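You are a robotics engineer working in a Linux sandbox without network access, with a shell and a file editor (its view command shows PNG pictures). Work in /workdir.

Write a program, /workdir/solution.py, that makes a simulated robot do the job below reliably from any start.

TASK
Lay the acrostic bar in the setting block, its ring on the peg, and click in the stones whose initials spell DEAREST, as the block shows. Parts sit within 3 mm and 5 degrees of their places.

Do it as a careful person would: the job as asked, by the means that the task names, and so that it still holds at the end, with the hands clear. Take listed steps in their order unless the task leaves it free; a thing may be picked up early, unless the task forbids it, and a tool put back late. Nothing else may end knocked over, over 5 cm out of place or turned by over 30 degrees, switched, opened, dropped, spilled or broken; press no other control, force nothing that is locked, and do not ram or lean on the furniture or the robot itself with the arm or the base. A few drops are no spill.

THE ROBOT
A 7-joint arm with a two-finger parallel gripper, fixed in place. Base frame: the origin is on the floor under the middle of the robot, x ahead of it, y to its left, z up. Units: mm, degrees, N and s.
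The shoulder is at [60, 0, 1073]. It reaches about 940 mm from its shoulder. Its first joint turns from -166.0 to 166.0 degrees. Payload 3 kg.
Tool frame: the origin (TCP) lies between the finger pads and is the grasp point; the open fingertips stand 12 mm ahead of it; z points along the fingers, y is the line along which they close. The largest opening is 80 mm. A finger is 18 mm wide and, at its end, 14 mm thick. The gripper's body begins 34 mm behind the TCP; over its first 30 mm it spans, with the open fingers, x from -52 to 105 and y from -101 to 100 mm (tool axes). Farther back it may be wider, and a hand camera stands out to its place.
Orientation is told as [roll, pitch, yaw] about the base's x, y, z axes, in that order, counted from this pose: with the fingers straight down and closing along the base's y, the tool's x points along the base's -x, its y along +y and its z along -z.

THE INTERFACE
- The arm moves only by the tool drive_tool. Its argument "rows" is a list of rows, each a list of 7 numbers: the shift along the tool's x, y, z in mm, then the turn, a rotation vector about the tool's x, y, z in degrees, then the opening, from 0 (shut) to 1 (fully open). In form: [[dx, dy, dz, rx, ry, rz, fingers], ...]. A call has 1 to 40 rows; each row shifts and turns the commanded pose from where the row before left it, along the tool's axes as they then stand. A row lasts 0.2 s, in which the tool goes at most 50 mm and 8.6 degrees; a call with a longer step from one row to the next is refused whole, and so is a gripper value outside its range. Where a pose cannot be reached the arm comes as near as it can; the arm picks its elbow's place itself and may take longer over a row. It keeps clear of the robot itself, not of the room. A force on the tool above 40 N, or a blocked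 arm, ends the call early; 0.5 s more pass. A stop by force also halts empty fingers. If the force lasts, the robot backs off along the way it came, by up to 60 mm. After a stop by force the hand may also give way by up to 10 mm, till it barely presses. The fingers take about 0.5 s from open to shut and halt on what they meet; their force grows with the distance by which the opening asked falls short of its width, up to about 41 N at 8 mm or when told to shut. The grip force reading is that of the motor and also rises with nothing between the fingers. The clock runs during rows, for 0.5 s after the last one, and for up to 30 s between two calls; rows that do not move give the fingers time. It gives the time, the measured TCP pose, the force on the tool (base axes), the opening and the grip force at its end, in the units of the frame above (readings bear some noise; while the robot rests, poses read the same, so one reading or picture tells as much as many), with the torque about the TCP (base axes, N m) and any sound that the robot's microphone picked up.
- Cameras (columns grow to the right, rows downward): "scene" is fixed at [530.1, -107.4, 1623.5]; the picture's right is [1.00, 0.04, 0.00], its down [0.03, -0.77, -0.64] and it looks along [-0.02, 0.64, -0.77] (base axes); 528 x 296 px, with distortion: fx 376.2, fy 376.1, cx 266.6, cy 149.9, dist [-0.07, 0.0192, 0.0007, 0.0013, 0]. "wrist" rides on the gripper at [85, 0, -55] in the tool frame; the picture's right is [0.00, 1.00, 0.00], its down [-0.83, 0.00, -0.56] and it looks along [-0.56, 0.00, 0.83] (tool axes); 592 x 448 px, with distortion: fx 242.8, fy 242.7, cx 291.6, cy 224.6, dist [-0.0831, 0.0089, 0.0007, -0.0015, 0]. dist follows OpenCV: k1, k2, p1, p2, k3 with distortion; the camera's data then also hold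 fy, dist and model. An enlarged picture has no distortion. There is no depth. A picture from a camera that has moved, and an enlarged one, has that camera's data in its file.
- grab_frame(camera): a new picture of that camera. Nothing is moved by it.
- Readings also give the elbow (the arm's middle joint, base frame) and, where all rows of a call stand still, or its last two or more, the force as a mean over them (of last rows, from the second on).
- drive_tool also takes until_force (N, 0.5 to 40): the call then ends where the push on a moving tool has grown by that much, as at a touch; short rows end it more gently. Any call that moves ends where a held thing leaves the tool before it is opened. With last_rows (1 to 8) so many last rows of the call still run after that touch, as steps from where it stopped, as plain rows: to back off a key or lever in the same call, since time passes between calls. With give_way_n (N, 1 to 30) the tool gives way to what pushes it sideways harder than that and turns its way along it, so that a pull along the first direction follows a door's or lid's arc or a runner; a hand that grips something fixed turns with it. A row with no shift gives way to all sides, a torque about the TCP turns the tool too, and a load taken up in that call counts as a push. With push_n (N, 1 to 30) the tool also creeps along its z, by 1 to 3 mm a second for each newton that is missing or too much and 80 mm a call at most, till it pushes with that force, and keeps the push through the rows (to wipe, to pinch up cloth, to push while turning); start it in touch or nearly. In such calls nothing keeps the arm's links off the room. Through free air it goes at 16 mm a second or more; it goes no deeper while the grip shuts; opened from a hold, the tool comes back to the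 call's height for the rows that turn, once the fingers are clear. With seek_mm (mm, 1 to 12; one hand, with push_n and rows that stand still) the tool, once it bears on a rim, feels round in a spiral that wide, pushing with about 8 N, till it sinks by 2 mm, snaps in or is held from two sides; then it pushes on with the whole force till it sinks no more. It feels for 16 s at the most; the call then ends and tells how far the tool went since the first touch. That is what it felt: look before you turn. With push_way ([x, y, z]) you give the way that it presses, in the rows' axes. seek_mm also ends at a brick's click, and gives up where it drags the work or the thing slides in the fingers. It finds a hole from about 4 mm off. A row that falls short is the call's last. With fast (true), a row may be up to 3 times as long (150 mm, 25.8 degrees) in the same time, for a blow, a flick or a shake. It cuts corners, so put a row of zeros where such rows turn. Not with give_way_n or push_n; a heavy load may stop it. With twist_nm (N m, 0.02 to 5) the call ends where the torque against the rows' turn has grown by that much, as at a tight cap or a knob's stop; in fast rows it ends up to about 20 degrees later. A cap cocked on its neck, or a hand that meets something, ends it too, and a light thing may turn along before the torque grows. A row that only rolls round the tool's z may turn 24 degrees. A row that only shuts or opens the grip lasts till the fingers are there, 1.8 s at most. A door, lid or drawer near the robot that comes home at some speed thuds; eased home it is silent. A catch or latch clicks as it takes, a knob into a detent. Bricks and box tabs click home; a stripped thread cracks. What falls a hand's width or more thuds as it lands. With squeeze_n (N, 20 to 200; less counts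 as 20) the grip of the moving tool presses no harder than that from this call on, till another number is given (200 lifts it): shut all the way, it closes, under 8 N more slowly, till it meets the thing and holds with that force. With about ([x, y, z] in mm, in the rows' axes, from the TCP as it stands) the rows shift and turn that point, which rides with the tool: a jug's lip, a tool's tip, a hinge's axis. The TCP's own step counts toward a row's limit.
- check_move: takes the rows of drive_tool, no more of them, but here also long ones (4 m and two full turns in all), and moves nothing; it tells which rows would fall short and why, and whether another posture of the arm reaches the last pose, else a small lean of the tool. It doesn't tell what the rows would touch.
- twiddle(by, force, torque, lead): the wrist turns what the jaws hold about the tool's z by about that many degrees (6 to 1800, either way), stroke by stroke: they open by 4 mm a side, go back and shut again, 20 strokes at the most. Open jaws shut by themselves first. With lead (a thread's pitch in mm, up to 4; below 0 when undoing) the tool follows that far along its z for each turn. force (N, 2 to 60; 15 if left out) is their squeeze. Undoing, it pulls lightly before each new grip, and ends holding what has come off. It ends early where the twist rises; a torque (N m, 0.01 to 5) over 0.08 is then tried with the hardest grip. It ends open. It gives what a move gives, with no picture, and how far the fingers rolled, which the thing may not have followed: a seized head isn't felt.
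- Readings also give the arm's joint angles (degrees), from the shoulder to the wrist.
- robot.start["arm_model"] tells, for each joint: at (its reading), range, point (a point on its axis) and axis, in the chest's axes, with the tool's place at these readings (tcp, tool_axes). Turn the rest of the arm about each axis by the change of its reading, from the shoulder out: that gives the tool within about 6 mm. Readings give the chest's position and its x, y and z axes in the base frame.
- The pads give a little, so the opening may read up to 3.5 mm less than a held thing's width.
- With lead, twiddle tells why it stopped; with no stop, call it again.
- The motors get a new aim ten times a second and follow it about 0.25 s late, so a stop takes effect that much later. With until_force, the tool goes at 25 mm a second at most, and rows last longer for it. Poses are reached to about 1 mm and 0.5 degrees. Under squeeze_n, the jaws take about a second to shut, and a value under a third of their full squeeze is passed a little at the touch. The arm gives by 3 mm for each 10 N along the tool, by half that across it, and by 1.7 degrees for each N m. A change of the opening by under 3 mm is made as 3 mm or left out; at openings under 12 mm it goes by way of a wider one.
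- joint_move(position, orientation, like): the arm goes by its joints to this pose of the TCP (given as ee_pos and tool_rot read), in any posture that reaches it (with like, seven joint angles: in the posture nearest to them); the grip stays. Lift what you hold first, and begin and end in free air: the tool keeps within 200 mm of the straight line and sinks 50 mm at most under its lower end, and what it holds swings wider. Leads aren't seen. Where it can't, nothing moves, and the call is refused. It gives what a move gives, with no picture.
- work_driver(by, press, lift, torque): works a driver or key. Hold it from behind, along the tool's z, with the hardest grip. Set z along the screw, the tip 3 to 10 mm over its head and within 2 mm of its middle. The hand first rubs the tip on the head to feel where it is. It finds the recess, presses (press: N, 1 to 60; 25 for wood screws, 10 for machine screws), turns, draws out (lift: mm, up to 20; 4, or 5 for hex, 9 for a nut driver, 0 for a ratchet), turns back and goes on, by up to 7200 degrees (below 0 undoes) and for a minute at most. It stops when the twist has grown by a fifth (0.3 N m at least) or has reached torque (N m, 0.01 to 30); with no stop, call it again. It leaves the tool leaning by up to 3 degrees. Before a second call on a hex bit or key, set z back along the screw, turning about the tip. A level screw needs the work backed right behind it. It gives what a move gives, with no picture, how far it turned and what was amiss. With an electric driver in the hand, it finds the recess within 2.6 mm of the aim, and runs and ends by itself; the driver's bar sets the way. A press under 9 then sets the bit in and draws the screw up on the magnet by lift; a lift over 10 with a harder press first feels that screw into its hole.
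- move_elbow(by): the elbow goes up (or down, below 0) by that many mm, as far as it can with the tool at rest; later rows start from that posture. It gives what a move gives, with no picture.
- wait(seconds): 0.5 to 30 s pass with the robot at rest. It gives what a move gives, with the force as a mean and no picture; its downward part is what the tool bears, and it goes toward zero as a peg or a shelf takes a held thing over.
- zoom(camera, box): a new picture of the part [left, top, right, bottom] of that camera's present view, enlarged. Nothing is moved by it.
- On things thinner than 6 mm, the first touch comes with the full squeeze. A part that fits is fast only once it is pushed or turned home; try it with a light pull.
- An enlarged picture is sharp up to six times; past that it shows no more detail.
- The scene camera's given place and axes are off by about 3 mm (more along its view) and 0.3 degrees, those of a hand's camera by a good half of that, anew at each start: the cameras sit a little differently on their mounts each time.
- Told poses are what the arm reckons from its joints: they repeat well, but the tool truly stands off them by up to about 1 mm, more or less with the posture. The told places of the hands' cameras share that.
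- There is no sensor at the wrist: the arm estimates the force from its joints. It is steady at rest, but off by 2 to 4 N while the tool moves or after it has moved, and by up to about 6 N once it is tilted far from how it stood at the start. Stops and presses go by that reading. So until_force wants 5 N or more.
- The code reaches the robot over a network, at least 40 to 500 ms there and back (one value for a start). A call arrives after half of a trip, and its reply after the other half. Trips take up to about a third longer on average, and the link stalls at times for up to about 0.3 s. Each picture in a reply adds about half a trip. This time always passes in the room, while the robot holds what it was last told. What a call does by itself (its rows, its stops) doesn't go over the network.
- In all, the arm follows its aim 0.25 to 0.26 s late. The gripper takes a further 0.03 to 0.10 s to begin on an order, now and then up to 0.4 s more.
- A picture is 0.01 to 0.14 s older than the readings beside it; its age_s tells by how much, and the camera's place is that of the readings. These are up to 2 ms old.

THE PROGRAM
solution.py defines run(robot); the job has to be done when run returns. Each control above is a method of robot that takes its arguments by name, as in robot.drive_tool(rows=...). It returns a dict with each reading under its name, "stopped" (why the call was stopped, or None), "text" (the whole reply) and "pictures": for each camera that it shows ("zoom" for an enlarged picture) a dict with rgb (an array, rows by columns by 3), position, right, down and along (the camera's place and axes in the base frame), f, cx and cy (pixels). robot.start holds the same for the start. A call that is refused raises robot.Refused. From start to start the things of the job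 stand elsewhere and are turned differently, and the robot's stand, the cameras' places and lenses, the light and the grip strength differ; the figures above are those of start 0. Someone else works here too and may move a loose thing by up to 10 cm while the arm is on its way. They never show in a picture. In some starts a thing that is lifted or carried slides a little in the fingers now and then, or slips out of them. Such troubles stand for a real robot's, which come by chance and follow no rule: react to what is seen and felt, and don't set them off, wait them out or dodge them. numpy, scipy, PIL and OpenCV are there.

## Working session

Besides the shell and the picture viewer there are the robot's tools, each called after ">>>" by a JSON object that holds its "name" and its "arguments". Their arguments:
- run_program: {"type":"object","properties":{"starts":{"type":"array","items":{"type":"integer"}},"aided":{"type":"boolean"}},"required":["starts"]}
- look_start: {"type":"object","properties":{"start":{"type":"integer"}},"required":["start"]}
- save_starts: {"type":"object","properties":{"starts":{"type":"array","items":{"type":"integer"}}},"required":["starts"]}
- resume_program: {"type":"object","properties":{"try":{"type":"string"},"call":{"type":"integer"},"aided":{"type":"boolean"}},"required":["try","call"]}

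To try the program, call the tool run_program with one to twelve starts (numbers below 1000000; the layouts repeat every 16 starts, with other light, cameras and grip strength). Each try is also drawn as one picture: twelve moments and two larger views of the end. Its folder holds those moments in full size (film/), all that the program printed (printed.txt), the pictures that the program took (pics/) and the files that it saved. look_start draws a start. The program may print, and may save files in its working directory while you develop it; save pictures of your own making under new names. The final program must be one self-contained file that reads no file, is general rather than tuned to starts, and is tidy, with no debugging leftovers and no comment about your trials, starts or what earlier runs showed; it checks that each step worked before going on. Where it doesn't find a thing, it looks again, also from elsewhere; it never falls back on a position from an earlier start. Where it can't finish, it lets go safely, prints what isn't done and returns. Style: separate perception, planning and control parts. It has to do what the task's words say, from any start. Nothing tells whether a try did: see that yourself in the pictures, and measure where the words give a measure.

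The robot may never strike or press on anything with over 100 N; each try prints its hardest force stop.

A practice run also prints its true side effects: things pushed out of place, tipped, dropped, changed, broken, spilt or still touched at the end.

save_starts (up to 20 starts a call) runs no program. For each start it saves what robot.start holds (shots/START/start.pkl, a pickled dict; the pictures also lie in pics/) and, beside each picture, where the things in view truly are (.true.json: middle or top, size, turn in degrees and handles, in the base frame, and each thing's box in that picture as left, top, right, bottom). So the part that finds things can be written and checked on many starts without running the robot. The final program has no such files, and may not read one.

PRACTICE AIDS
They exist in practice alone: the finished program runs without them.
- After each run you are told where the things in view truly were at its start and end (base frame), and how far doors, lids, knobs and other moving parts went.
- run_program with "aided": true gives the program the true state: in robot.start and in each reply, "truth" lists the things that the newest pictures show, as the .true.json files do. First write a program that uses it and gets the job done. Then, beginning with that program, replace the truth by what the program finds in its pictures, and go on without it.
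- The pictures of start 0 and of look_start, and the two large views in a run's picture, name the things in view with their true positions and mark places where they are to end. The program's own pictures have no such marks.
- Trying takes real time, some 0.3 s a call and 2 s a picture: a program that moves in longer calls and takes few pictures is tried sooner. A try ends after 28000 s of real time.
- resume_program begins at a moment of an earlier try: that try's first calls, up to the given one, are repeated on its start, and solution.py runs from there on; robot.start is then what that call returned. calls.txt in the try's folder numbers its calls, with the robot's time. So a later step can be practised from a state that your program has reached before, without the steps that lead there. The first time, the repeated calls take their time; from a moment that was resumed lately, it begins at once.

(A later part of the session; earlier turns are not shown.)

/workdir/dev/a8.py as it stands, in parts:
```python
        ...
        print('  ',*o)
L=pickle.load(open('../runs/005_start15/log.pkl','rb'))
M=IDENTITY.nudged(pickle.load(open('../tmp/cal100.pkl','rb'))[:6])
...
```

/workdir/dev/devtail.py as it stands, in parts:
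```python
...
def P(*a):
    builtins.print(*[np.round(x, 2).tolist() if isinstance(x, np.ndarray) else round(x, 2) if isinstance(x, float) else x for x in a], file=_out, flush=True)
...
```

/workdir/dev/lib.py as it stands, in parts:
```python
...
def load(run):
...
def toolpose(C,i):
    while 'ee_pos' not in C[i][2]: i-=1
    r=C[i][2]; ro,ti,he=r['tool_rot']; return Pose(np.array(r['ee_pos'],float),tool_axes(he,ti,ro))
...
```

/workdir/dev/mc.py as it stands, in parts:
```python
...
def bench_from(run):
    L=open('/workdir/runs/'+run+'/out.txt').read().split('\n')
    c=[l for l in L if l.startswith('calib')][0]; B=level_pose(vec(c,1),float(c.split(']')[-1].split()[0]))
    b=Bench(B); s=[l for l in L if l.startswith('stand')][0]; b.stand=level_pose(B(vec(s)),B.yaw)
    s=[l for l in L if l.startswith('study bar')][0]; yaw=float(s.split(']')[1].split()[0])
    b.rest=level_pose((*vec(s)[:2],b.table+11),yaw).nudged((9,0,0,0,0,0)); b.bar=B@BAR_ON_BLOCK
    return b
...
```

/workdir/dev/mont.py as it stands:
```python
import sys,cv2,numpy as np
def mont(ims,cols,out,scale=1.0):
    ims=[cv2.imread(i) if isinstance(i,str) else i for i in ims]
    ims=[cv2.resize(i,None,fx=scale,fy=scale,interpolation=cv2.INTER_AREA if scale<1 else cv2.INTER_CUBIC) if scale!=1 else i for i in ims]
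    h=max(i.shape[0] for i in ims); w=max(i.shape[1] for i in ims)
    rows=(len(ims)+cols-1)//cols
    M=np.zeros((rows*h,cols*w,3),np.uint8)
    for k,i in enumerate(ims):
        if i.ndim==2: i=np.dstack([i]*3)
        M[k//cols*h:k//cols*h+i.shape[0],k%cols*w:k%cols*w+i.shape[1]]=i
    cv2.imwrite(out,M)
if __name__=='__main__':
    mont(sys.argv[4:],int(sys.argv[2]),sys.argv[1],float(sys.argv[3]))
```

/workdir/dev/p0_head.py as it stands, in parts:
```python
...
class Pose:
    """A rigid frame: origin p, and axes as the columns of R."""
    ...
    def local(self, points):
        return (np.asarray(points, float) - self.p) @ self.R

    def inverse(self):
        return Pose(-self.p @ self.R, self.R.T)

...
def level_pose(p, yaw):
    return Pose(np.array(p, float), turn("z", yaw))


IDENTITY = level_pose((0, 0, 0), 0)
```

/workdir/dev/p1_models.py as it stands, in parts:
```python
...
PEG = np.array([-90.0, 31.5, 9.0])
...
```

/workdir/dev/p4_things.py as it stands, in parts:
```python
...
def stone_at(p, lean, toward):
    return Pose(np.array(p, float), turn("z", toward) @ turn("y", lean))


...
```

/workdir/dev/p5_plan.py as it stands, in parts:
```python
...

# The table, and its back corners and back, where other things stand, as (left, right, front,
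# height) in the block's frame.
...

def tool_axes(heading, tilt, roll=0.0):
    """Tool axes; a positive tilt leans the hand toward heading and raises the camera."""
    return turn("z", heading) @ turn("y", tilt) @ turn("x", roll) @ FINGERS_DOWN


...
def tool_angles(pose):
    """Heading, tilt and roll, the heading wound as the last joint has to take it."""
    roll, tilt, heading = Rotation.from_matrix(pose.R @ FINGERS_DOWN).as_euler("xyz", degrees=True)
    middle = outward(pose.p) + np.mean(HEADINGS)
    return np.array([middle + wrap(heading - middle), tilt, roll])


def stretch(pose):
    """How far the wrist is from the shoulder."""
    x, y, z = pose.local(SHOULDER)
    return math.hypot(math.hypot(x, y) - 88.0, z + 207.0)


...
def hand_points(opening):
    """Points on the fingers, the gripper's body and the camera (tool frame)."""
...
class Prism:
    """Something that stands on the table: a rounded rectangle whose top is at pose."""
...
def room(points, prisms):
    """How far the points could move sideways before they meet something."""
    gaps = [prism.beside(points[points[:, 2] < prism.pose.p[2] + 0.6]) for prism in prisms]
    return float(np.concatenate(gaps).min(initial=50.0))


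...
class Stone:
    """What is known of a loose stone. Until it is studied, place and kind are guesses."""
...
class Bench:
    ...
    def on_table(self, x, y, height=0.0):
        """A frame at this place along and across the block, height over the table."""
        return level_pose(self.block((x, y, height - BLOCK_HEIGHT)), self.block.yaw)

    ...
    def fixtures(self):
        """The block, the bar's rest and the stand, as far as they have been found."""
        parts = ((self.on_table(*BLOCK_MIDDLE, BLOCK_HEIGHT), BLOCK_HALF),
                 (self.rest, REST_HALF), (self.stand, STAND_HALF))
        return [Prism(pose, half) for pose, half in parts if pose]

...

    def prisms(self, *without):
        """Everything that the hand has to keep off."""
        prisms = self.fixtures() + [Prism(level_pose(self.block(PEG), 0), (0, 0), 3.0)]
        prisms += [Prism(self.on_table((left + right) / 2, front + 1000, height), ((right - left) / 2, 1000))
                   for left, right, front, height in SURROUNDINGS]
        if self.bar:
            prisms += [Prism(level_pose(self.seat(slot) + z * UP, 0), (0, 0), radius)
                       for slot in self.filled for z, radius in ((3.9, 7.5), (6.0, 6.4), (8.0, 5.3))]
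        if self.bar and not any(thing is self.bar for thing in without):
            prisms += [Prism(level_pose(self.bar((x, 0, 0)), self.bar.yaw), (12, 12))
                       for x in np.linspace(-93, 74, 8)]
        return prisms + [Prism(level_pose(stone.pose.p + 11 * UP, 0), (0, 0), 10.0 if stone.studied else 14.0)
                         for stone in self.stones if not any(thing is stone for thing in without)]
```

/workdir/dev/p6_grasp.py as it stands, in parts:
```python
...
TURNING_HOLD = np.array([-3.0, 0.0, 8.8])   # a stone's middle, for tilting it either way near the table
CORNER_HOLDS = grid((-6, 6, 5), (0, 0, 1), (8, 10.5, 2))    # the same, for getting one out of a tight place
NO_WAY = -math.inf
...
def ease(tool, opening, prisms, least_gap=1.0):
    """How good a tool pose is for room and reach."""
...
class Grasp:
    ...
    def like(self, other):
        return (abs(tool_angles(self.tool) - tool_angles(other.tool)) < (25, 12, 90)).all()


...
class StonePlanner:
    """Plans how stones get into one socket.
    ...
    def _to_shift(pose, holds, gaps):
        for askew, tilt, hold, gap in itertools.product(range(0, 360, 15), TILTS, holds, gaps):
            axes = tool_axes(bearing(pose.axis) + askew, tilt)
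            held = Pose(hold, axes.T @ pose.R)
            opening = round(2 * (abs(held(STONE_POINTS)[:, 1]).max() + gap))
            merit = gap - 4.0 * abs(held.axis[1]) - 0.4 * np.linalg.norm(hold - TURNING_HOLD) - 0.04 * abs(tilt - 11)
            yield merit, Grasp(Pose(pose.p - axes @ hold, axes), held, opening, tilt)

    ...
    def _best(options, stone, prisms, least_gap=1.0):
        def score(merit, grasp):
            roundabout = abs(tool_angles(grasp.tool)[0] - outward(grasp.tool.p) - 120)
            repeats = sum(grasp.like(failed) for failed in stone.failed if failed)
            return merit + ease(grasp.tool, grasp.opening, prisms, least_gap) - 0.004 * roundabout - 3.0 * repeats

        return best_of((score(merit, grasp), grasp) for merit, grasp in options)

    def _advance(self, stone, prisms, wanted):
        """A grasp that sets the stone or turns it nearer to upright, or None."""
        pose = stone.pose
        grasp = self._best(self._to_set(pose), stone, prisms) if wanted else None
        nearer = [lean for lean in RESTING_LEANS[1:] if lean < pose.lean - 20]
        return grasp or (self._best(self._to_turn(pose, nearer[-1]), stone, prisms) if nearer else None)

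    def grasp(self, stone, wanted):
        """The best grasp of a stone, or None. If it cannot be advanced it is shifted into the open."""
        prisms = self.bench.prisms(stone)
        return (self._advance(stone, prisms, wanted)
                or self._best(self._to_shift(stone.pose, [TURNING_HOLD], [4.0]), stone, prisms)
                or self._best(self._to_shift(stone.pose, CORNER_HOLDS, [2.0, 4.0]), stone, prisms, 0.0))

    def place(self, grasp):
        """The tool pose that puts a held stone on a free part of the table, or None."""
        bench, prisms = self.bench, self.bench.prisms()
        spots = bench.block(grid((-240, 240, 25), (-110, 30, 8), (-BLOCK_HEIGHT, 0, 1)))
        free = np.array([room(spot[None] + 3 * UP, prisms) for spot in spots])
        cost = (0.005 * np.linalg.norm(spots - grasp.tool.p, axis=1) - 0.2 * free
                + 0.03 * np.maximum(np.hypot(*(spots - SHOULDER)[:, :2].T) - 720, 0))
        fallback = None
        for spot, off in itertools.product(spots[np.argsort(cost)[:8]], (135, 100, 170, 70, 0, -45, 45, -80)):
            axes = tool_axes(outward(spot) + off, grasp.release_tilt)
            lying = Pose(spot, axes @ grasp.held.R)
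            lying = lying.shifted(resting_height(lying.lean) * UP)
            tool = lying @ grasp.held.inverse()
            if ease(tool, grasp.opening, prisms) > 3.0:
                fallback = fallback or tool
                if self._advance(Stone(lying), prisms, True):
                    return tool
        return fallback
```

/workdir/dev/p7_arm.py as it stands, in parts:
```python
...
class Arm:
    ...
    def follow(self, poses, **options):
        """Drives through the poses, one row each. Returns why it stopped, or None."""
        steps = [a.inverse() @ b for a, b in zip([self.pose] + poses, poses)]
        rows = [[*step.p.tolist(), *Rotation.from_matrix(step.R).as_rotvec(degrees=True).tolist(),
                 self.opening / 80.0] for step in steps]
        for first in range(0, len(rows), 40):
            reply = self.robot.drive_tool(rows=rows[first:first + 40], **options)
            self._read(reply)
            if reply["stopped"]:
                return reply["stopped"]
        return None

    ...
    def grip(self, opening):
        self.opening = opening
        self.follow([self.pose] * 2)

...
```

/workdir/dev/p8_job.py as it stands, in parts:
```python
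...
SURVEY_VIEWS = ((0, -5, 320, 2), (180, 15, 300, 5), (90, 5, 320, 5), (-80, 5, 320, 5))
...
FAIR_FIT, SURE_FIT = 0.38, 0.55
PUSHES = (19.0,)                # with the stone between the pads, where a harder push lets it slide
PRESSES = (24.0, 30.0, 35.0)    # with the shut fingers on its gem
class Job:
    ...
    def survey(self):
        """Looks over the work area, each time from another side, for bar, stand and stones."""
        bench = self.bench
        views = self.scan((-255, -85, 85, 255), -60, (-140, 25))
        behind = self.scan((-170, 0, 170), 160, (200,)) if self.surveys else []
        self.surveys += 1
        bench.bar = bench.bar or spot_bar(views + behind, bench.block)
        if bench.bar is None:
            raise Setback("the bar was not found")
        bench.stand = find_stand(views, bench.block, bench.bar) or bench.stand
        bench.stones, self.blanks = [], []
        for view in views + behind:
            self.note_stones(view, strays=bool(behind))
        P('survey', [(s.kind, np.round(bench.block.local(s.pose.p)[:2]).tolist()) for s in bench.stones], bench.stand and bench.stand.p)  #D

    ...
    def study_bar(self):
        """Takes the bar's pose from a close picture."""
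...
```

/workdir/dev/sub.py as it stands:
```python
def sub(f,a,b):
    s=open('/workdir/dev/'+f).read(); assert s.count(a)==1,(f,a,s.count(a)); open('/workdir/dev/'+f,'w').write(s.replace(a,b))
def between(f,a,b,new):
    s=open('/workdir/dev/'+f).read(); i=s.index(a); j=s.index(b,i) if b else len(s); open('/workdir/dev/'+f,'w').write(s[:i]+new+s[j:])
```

View /workdir/tmp/m.png

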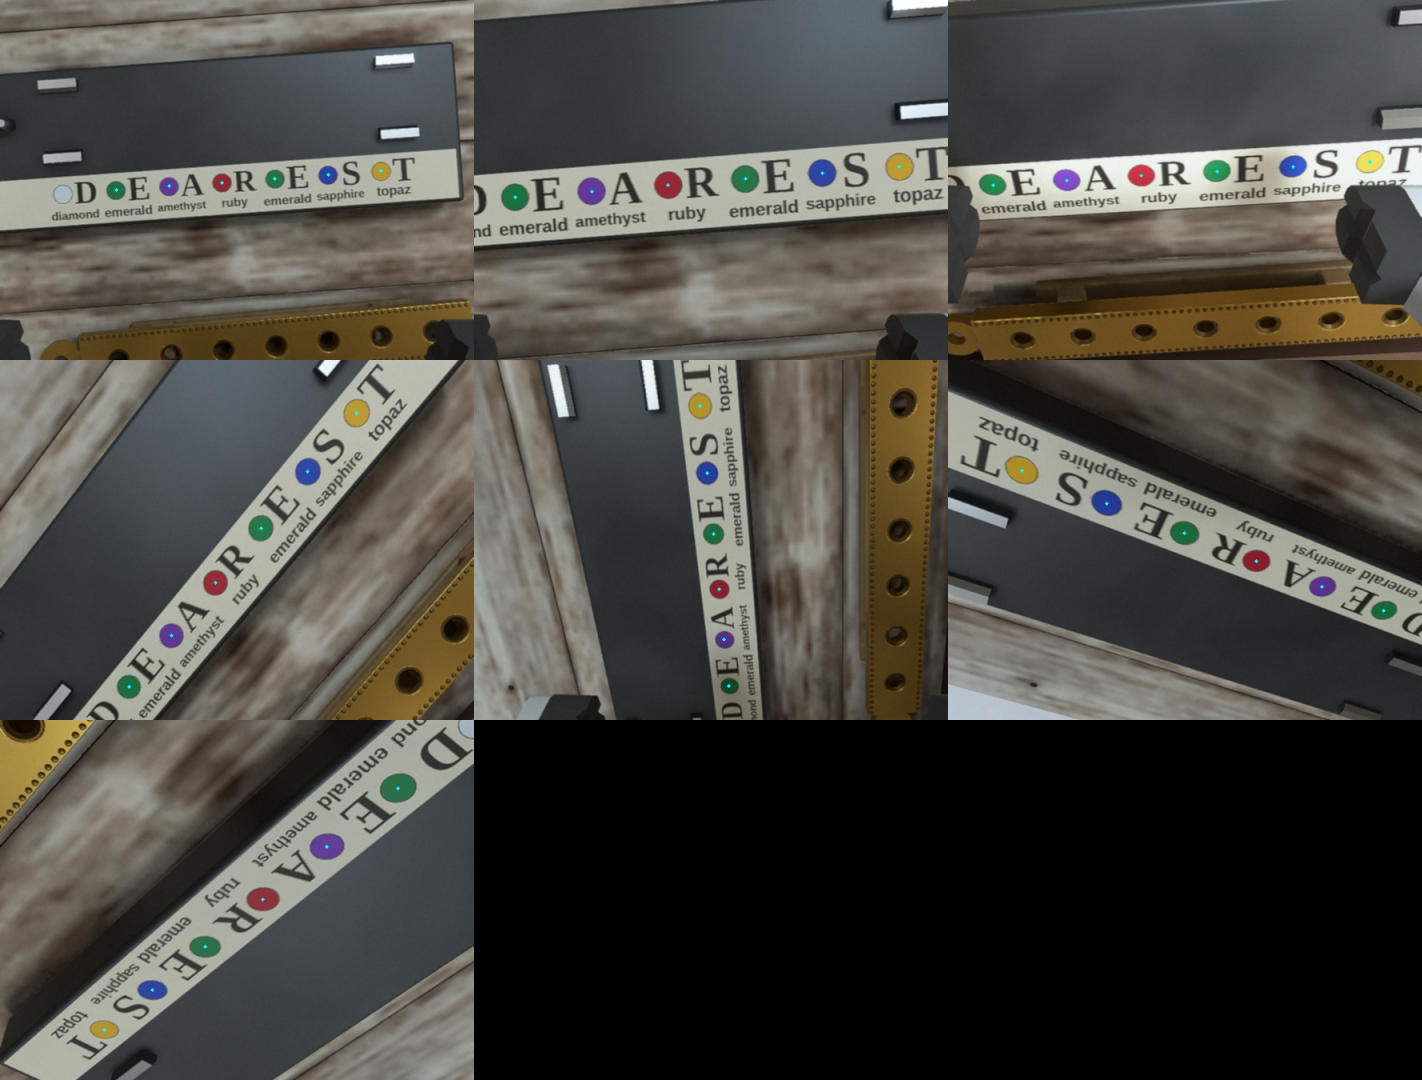

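```bash
cd /workdir/dev && grep -H '^calib' ../runs/0[12]*/out.txt | sed 's/..\/runs\///; s/\/out.txt:calib//' | awk '{printf "%s:%s/%s  ", $1,$2,$NF}'; echo; head -18 ../runs/020_start243/out.txt | cut -c1-250; cat > t244.py <<'E'
from lib import *
import pickle
def load0(run):
    out=[]
    with open('/workdir/runs/'+run+'/calls.pkl','rb') as f:
        while True:
            try: out.append(pickle.load(f))
            except EOFError: return out
def told(p): return Pose(np.array(p['position'],float),np.stack([p[k] for k in ('right','down','along')],1).astype(float))
for run in sys.argv[1:]:
    run=run.rstrip('/').split('/')[-1]
    C=load0(run); cam=toolpose(C,0).inverse()@told(C[1][2]['pictures']['wrist']); o=[]
    for i,(n,kw,r) in enumerate(C):
        if n=='zoom' and kw['camera']=='wrist':
            d=(toolpose(C,i)@cam).inverse()@told(r['pictures']['zoom'])
            o.append((i,round(float(np.linalg.norm(d.p)),2),round(float(np.degrees(Rotation.from_matrix(d.R).magnitude())),2),r['pictures']['zoom'].get('age_s')))
    a=np.array([x[1:3] for x in o]); print(run,len(o),np.median(a,0),[x for x in o if x[1]>0.8 or x[2]>0.35])
    if len(sys.argv)==2: print(o[:12]); print(C[5][2]['text'], C[5][2].keys())
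E
python3 t244.py 020_start243; python3 t244.py ../runs/020*
```

```text
010_start161:7/0.16  010_start163:7/0.13  010_start166:7/0.15  010_start167:7/0.11  010_start172:7/0.06  010_start175:6/0.08  011_start179:7/0.22  011_start181:7/0.1  011_start183:7/0.16  011_start184:6/0.05  011_start189:6/0.11  011_start191:7/0.11  013_start194:7/0.13  013_start196:6/0.09  013_start199:6/0.1  013_start201:7/0.15  013_start202:7/0.14  013_start203:7/0.15  013_start206:6/0.11  014_start208:7/0.13  014_start209:7/0.26  014_start210:7/0.12  014_start211:7/0.08  014_start212:6/0.15  014_start213:7/0.15  014_start214:7/0.11  014_start215:6/0.12  014_start216:7/0.13  014_start217:6/0.1  014_start218:7/0.18  014_start219:7/0.11  015_start212:6/0.08  016_start212:6/0.29  017_start163:7/0.17  018_start220:7/0.16  018_start221:7/0.2  018_start222:7/0.22  018_start223:6/0.21  018_start224:7/0.11  018_start225:7/0.24  018_start226:7/0.11  018_start227:7/0.14  018_start228:6/0.07  018_start229:7/0.12  018_start230:7/0.1  018_start231:7/0.21  019_start226:7/0.16  020_start232:6/0.14  020_start233:7/0.15  020_start234:7/0.08  020_start235:7/0.15  020_start236:7/0.12  020_start237:6/0.17  020_start238:7/0.1  020_start239:7/0.16  020_start240:7/0.14  020_start241:7/0.22  020_start242:7/0.09  020_start243:7/0.46  
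 #1 grab_frame
 #2 grab_frame
 #3 zoom
 #4 zoom
 #5 zoom
 #6 zoom
 #7 zoom
 #8 zoom
 #9 zoom
 #10 37  [647.3, 510.9, 910.8] [0.2, 34.1, -138.9] w 80.0 0.0 F [-0.2, -2.2, 0.1] t 8.8 
 #11 zoom
 #12 3  [650.5, 507.4, 834.7] [-0.3, 34.0, -139.5] w 80.0 0.1 F [-0.3, -0.6, 1.0] t 10.1 
 #13 zoom
 #14 4  [691.5, 544.1, 825.6] [0.0, 9.8, -139.3] w 80.0 0.1 F [0.0, -1.3, 0.3] t 11.7 
 #15 zoom
 #16 9  [608.0, 538.2, 859.7] [0.0, 25.4, 175.6] w 80.0 0.1 F [0.0, -0.2, 0.6] t 14.3 
 #17 zoom
 #18 8  [659.1, 531.4, 864.4] [-0.1, 14.9, 130.7] w 80.0 0.1 F [1.5, -1.8, 1.4] t 16.6 
020_start243 64 [0.35 0.11] [(26, 0.92, 0.1, 0.12)]
[(11, 0.26, 0.07, 0.111), (13, 0.55, 0.16, 0.136), (15, 0.33, 0.16, 0.13), (17, 0.52, 0.14, 0.135), (19, 0.73, 0.12, 0.135), (21, 0.26, 0.09, 0.133), (23, 0.32, 0.17, 0.121), (25, 0.49, 0.09, 0.116), (26, 0.92, 0.1, 0.12), (28, 0.13, 0.1, 0.114), (29, 0.26, 0.11, 0.127), (31, 0.32, 0.11, 0.111)]
2.93 times; it has an f, cx and cy of its own dict_keys(['stopped', 'text', '2.93 times; it has an f, cx and cy of its own', 'pictures'])
020_start232 59 [0.5 0.1] [(8, 1.13, 0.09, 0.032), (10, 2.02, 0.06, 0.043), (12, 1.11, 0.08, 0.032), (20, 0.82, 0.07, 0.025), (24, 0.92, 0.21, 0.03), (34, 0.9, 0.07, 0.052), (58, 1.08, 0.08, 0.04), (64, 1.42, 0.15, 0.046), (81, 0.85, 0.23, 0.023), (92, 1.27, 0.07, 0.026), (119, 0.94, 0.14, 0.048), (121, 0.88, 0.12, 0.024), (140, 1.5, 0.18, 0.028), (176, 1.06, 0.19, 0.036)]
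020_start233 49 [0.52 0.27] [(11, 0.56, 0.41, 0.022), (15, 0.85, 0.19, 0.041), (49, 0.25, 0.39, 0.023), (74, 1.13, 0.41, 0.044), (91, 0.77, 0.43, 0.035), (112, 0.26, 0.4, 0.022), (114, 0.83, 0.27, 0.034), (121, 0.86, 0.2, 0.015), (144, 0.58, 0.36, 0.018), (165, 0.29, 0.39, 0.037)]
020_start234 49 [0.53 0.16] [(5, 0.86, 0.18, 0.026), (7, 1.03, 0.1, 0.029), (15, 1.04, 0.14, 0.029), (51, 1.11, 0.14, 0.034), (70, 0.82, 0.22, 0.02), (112, 0.82, 0.28, 0.017), (181, 0.92, 0.11, 0.043)]
020_start235 51 [0.44 0.12] [(5, 1.03, 0.2, 0.045), (22, 1.19, 0.11, 0.025), (70, 0.85, 0.14, 0.042), (106, 1.2, 0.2, 0.03), (128, 0.98, 0.09, 0.032)]
020_start236 49 [0.44 0.16] [(31, 0.91, 0.03, 0.036), (39, 0.92, 0.15, 0.049), (49, 1.14, 0.22, 0.028), (85, 0.86, 0.22, 0.041), (87, 1.23, 0.27, 0.046), (123, 0.92, 0.11, 0.02), (138, 1.0, 0.14, 0.042), (159, 1.05, 0.2, 0.035)]
020_start237 49 [0.32 0.15] [(29, 0.99, 0.05, 0.035), (125, 1.5, 0.14, 0.056)]
020_start238 67 [0.52 0.17] [(20, 0.85, 0.13, 0.033), (22, 0.89, 0.17, 0.04), (23, 1.13, 0.21, 0.038), (25, 0.83, 0.18, 0.021), (26, 1.1, 0.2, 0.043), (55, 1.08, 0.21, 0.046), (81, 0.99, 0.17, 0.05), (87, 1.03, 0.31, 0.028), (89, 1.48, 0.37, 0.021), (95, 0.84, 0.11, 0.048), (97, 0.86, 0.26, 0.042), (118, 1.45, 0.2, 0.029), (127, 1.29, 0.12, 0.031), (188, 0.97, 0.22, 0.027)]
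020_start239 75 [0.44 0.23] [(7, 1.12, 0.25, 0.092), (33, 0.87, 0.24, 0.095), (86, 1.14, 0.27, 0.075), (105, 1.06, 0.38, 0.071), (147, 0.4, 0.37, 0.099), (203, 1.05, 0.23, 0.073), (222, 1.03, 0.19, 0.076), (229, 0.83, 0.26, 0.078), (238, 1.02, 0.23, 0.082), (254, 0.98, 0.26, 0.092), (256, 0.82, 0.3, 0.071)]
020_start240 53 [0.46 0.1 ] [(5, 0.91, 0.08, 0.055), (11, 0.83, 0.19, 0.029), (19, 1.0, 0.14, 0.048), (20, 0.87, 0.2, 0.039), (47, 0.86, 0.15, 0.03), (53, 0.91, 0.19, 0.031), (70, 1.65, 0.13, 0.042), (72, 1.26, 0.2, 0.029), (74, 1.18, 0.15, 0.035), (173, 1.14, 0.12, 0.028)]
020_start241 55 [0.53 0.14] [(23, 1.33, 0.55, 0.09), (28, 0.83, 0.19, 0.079), (70, 0.9, 0.16, 0.095), (91, 0.81, 0.15, 0.088), (107, 0.91, 0.11, 0.104), (135, 0.79, 0.37, 0.089), (171, 1.72, 0.22, 0.108)]
020_start242 67 [0.56 0.14] [(5, 1.29, 0.07, 0.037), (7, 0.88, 0.17, 0.044), (15, 0.98, 0.04, 0.054), (23, 0.85, 0.46, 0.046), (28, 0.88, 0.09, 0.045), (29, 0.95, 0.11, 0.045), (39, 1.01, 0.04, 0.035), (48, 0.76, 0.36, 0.026), (53, 1.08, 0.04, 0.04), (54, 1.19, 0.05, 0.029), (56, 1.23, 0.25, 0.037), (67, 1.26, 0.11, 0.054), (77, 0.9, 0.2, 0.03), (79, 2.13, 0.08, 0.031), (117, 1.82, 0.36, 0.052), (155, 0.81, 0.19, 0.041), (168, 0.81, 0.16, 0.046)]
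020_start243 64 [0.35 0.11] [(26, 0.92, 0.1, 0.12)]
```

```bash
cd /workdir/dev && python3 - <<'E'
from sub import *
# settle
sub('p7_arm.py','''        """Drives through the poses, one row each. Returns why it stopped, or None."""
        steps = [a.inverse() @ b for a, b in zip([self.pose] + poses, poses)]
''','''        """Drives through the poses, one row each, and one more to settle. Returns why it stopped, or None."""
        steps = [a.inverse() @ b for a, b in zip([self.pose] + poses, poses)] + [IDENTITY]
''')
sub('p7_arm.py','self.follow([self.pose] * 2)','self.follow([self.pose])')
# push
sub('p8_job.py','''PUSHES = (19.0,)                #''','''PUSHES = (16.0,)                #''')
# surroundings
between('p5_plan.py','# The table, and its back corners','\n\ndef tool_axes','''# The table's back and back corners, where other things stand, as (left, right, front, height) in
# the block's frame.
SURROUNDINGS = ((-2000, 2000, 340, 120),
                (-2000, -265, 90, 35), (-2000, -265, 160, 120), (265, 2000, 90, 35), (265, 2000, 160, 120))
''')
between('p5_plan.py','    def prisms(self, *without):','        if self.bar:\n','''    def surroundings(self):
        """The parts of the table where other things may stand."""
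        return [Prism(self.on_table((left + right) / 2, front + 1000, height), ((right - left) / 2, 1000))
                for left, right, front, height in SURROUNDINGS]

    def prisms(self, *without):
        """Everything that the hand should keep off."""
        return self.things(*without) + self.surroundings()

    def things(self, *without):
        """The table and the things that have been seen on it."""
        prisms = self.fixtures() + [Prism(self.on_table(0, 0), (2000, 2000)),
                                    Prism(level_pose(self.block(PEG), 0), (0, 0), 3.0)]
''')
between('p6_grasp.py','    def grasp(self, stone, wanted):','    def place(','''    def _retrieve(self, stone):
        """The grasp that takes a stone out of the surroundings and reaches least far into them, or None."""
        around = self.bench.surroundings()
        options = [(merit + 0.1 * room(grasp.tool(hand_points(grasp.opening)), around), grasp)
                   for merit, grasp in self._to_shift(stone.pose, [TURNING_HOLD], [4.0])]
        return self._best(options, stone, self.bench.things(stone))

    def grasp(self, stone, wanted):
        """The best grasp of a stone, or None. If it cannot be advanced it is shifted into the open."""
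        prisms = self.bench.prisms(stone)
        return (self._advance(stone, prisms, wanted)
                or self._best(self._to_shift(stone.pose, [TURNING_HOLD], [4.0]), stone, prisms)
                or self._best(self._to_shift(stone.pose, CORNER_HOLDS, [2.0, 4.0]), stone, prisms, 0.0)
                or self._retrieve(stone))

''')
sub('p6_grasp.py','''        return (abs(tool_angles(self.tool) - tool_angles(other.tool)) < (25, 12, 90)).all()
''','''        return (np.linalg.norm(self.tool.p - other.tool.p) < 15
                and (abs(tool_angles(self.tool) - tool_angles(other.tool)) < (25, 12, 90)).all())
''')
sub('p6_grasp.py','''            repeats = sum(grasp.like(failed) for failed in stone.failed if failed)
            return merit + ease(grasp.tool, grasp.opening, prisms, least_gap) - 0.004 * roundabout - 3.0 * repeats
''','''            repeats = sum(grasp.like(failed) for failed in stone.failed if failed)
            if repeats > 1:
                return NO_WAY
            return merit + ease(grasp.tool, grasp.opening, prisms, least_gap) - 0.004 * roundabout - 3.0 * repeats
''')
# stand: look again
sub('p8_job.py','''        if bench.bar is None:
            self.survey()
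        self.study_bar()
''','''        while bench.bar is None or (bench.stand is None and self.surveys < len(SURVEY_VIEWS)):
            self.survey()
        self.study_bar()
''')
E
cat > t238.py <<'E'
from mc import *
b=bench_from('020_start238'); st=Stone(stone_at((791.3,426.3,769.3),179,0),None,True); b.stones=[st]
pl=StonePlanner(b,0); t=time.time()
g=pl.grasp(st,False); P(tool_angles(g.tool),stretch(g.tool),g.release_tilt,g.opening,time.time()-t); P(b.block.local(pl.place(g).p))
E
python3 t238.py; python3 mc.py 020_start238 020_start243; ./dev.sh; grep -n 'SETBACK' ../runs/020_start238/out.txt | head -2; sed -n '/SETBACK the stone is not/,+3p' ../runs/020_start238/out.txt | cut -c1-100; grep -B3 'SETBACK the stone is not' ../runs/020_start238/out.txt | cut -c1-100
```

```text
[180.0, 35.0, 0.0] 686.24 35 22 0.93
[237.73, -31.25, -0.96]
020_start238 260 19 55.93380618095398
020_start243 260 66 111.16341304779053
66:SETBACK the stone is not where it was 
81:SETBACK the stone cannot be gripped where it lies 
SETBACK the stone is not where it was 
 #52 14  [701.8, 416.4, 832.1] [-0.2, 5.2, 92.5] w 60.0 0.1 F [0.3, -2.7, -0.3] t 81.0 
 #53 zoom
measure [688.18, 402.56, 769.33] 99.32 -151.11 0.12273271 jet None
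 #50 4  [701.0, 421.5, 815.8] [-0.1, 4.8, -169.7] w 23.0 0.0 F [0.4, -0.9, 0.9] t 76.8 
 #51 zoom
measure [691.63, 410.75, 769.7] 127.48 44.99 0.14705229 diamond None
SETBACK the stone is not where it was 
```

View /workdir/tmp/m.png

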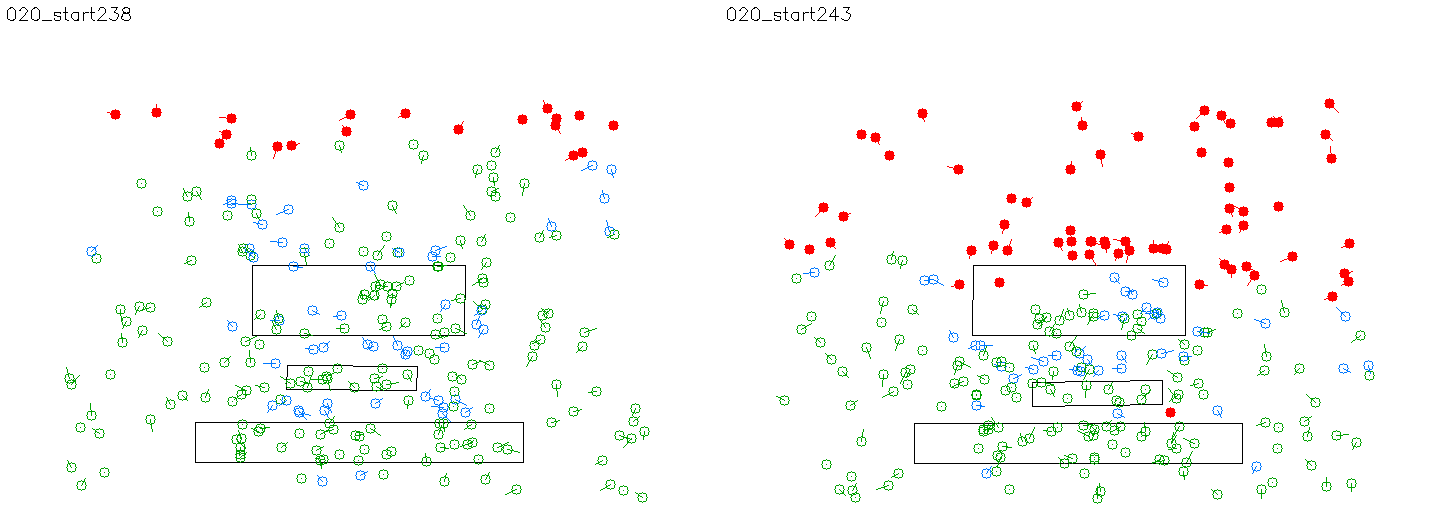

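>>> {"name": "resume_program", "arguments": {"try": "020_start238", "call": 51}}

```text
start 238: the program ran to its end; ended at 536 s after 242 calls; force stops 0; side effects: none; picture: runs/021_start238/film.png
truly, at the start (base frame, mm): acrostic bar middle [482.0, 505.0, 774.0], turned -46.0 degrees; sapphire stone middle [603.0, 285.0, 769.0], turned 142.0 degrees; emerald stone middle [402.0, 428.0, 769.0], turned 141.0 degrees; ruby stone middle [676.0, 393.0, 769.0], turned 62.0 degrees; topaz stone middle [708.0, 315.0, 769.0], turned 68.0 degrees; diamond stone middle [702.0, 421.0, 769.0], turned 60.0 degrees; emerald stone middle [377.0, 607.0, 769.0], turned 135.0 degrees; amethyst stone middle [641.0, 328.0, 769.0], turned 18.0 degrees
truly, at the end (base frame, mm): acrostic bar middle [554.0, 560.0, 781.0], turned -45.0 degrees; sapphire stone middle [593.0, 521.0, 788.0], turned 144.0 degrees; emerald stone middle [528.0, 585.0, 788.0], turned 97.0 degrees; ruby stone middle [561.0, 553.0, 788.0], turned 66.0 degrees; topaz stone middle [610.0, 504.0, 788.0], turned 71.0 degrees; diamond stone middle [512.0, 602.0, 788.0], turned -8.0 degrees; emerald stone middle [577.0, 537.0, 788.0], turned 109.0 degrees; amethyst stone middle [544.0, 569.0, 788.0], turned 22.0 degrees; navy backing disc middle [744.0, 546.0, 760.0], turned -45.0 degrees; flat glue brush middle [879.0, 405.0, 764.0], turned 118.0 degrees; coral stone middle [502.0, 400.0, 774.0], turned -45.0 degrees; ink-stained scrap paper middle [734.0, 614.0, 760.0], its own corners [[623.0, 621.0, 760.0], [740.0, 503.0, 763.0], [844.0, 606.0, 760.0], [727.0, 724.0, 763.0]], 100% lying open; setting block middle [548.0, 548.0, 773.0], turned -45.0 degrees; ochre-inked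 charm middle [646.0, 642.0, 764.0], turned -7.0 degrees; bar rest middle [489.0, 499.0, 765.0], turned -46.0 degrees; lid middle [940.0, 509.0, 830.0], turned -45.0 degrees
The bar is laid and spells DEAREST.
```

>>> {"name": "resume_program", "arguments": {"try": "020_start239", "call": 1}}

```text
start 239: the program ran to its end; ended at 410 s after 223 calls; force stops 0; side effects: none; picture: runs/022_start239/film.png
truly, at the start (base frame, mm): acrostic bar middle [497.0, 503.0, 774.0], turned -47.0 degrees; sapphire stone middle [562.0, 390.0, 768.0], turned -89.0 degrees; emerald stone middle [343.0, 637.0, 769.0], turned 171.0 degrees; ruby stone middle [367.0, 593.0, 769.0], turned -50.0 degrees; topaz stone middle [636.0, 401.0, 769.0], turned 66.0 degrees; diamond stone middle [286.0, 694.0, 769.0], turned -39.0 degrees; emerald stone middle [598.0, 313.0, 769.0], turned 159.0 degrees; amethyst stone middle [474.0, 352.0, 769.0], turned 45.0 degrees; coral stone middle [502.0, 400.0, 774.0], turned -45.0 degrees; stone stand middle [447.0, 448.0, 765.0], turned -45.0 degrees; jet stone middle [375.0, 528.0, 774.0], turned -45.0 degrees; bar rest middle [503.0, 496.0, 765.0], turned -47.0 degrees; setting block middle [548.0, 548.0, 773.0], turned -45.0 degrees
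truly, at the end (base frame, mm): acrostic bar middle [554.0, 560.0, 781.0], turned -45.0 degrees; sapphire stone middle [593.0, 521.0, 788.0], turned -62.0 degrees; emerald stone middle [577.0, 537.0, 788.0], turned 134.0 degrees; ruby stone middle [560.0, 553.0, 788.0], turned -97.0 degrees; topaz stone middle [609.0, 505.0, 788.0], turned 70.0 degrees; diamond stone middle [511.0, 602.0, 788.0], turned -67.0 degrees; emerald stone middle [528.0, 586.0, 788.0], turned 161.0 degrees; amethyst stone middle [544.0, 569.0, 788.0], turned 7.0 degrees; coral stone middle [502.0, 400.0, 774.0], turned -45.0 degrees; stone stand middle [447.0, 448.0, 765.0], turned -45.0 degrees; jet stone middle [375.0, 528.0, 774.0], turned -45.0 degrees; bar rest middle [503.0, 496.0, 765.0], turned -47.0 degrees; setting block middle [548.0, 548.0, 773.0], turned -45.0 degrees
truly, parts that move: punch drawer slides from 0 (shut) to 135 (open) mm: 0 at the start, 0 to 0 on the way, 0 at the end; punch lever turns from -18 (shut) to 8 (open) degrees: -18 at the start, -18 to -18 on the way, -18 at the end
The bar is laid and spells DEAREST.
```

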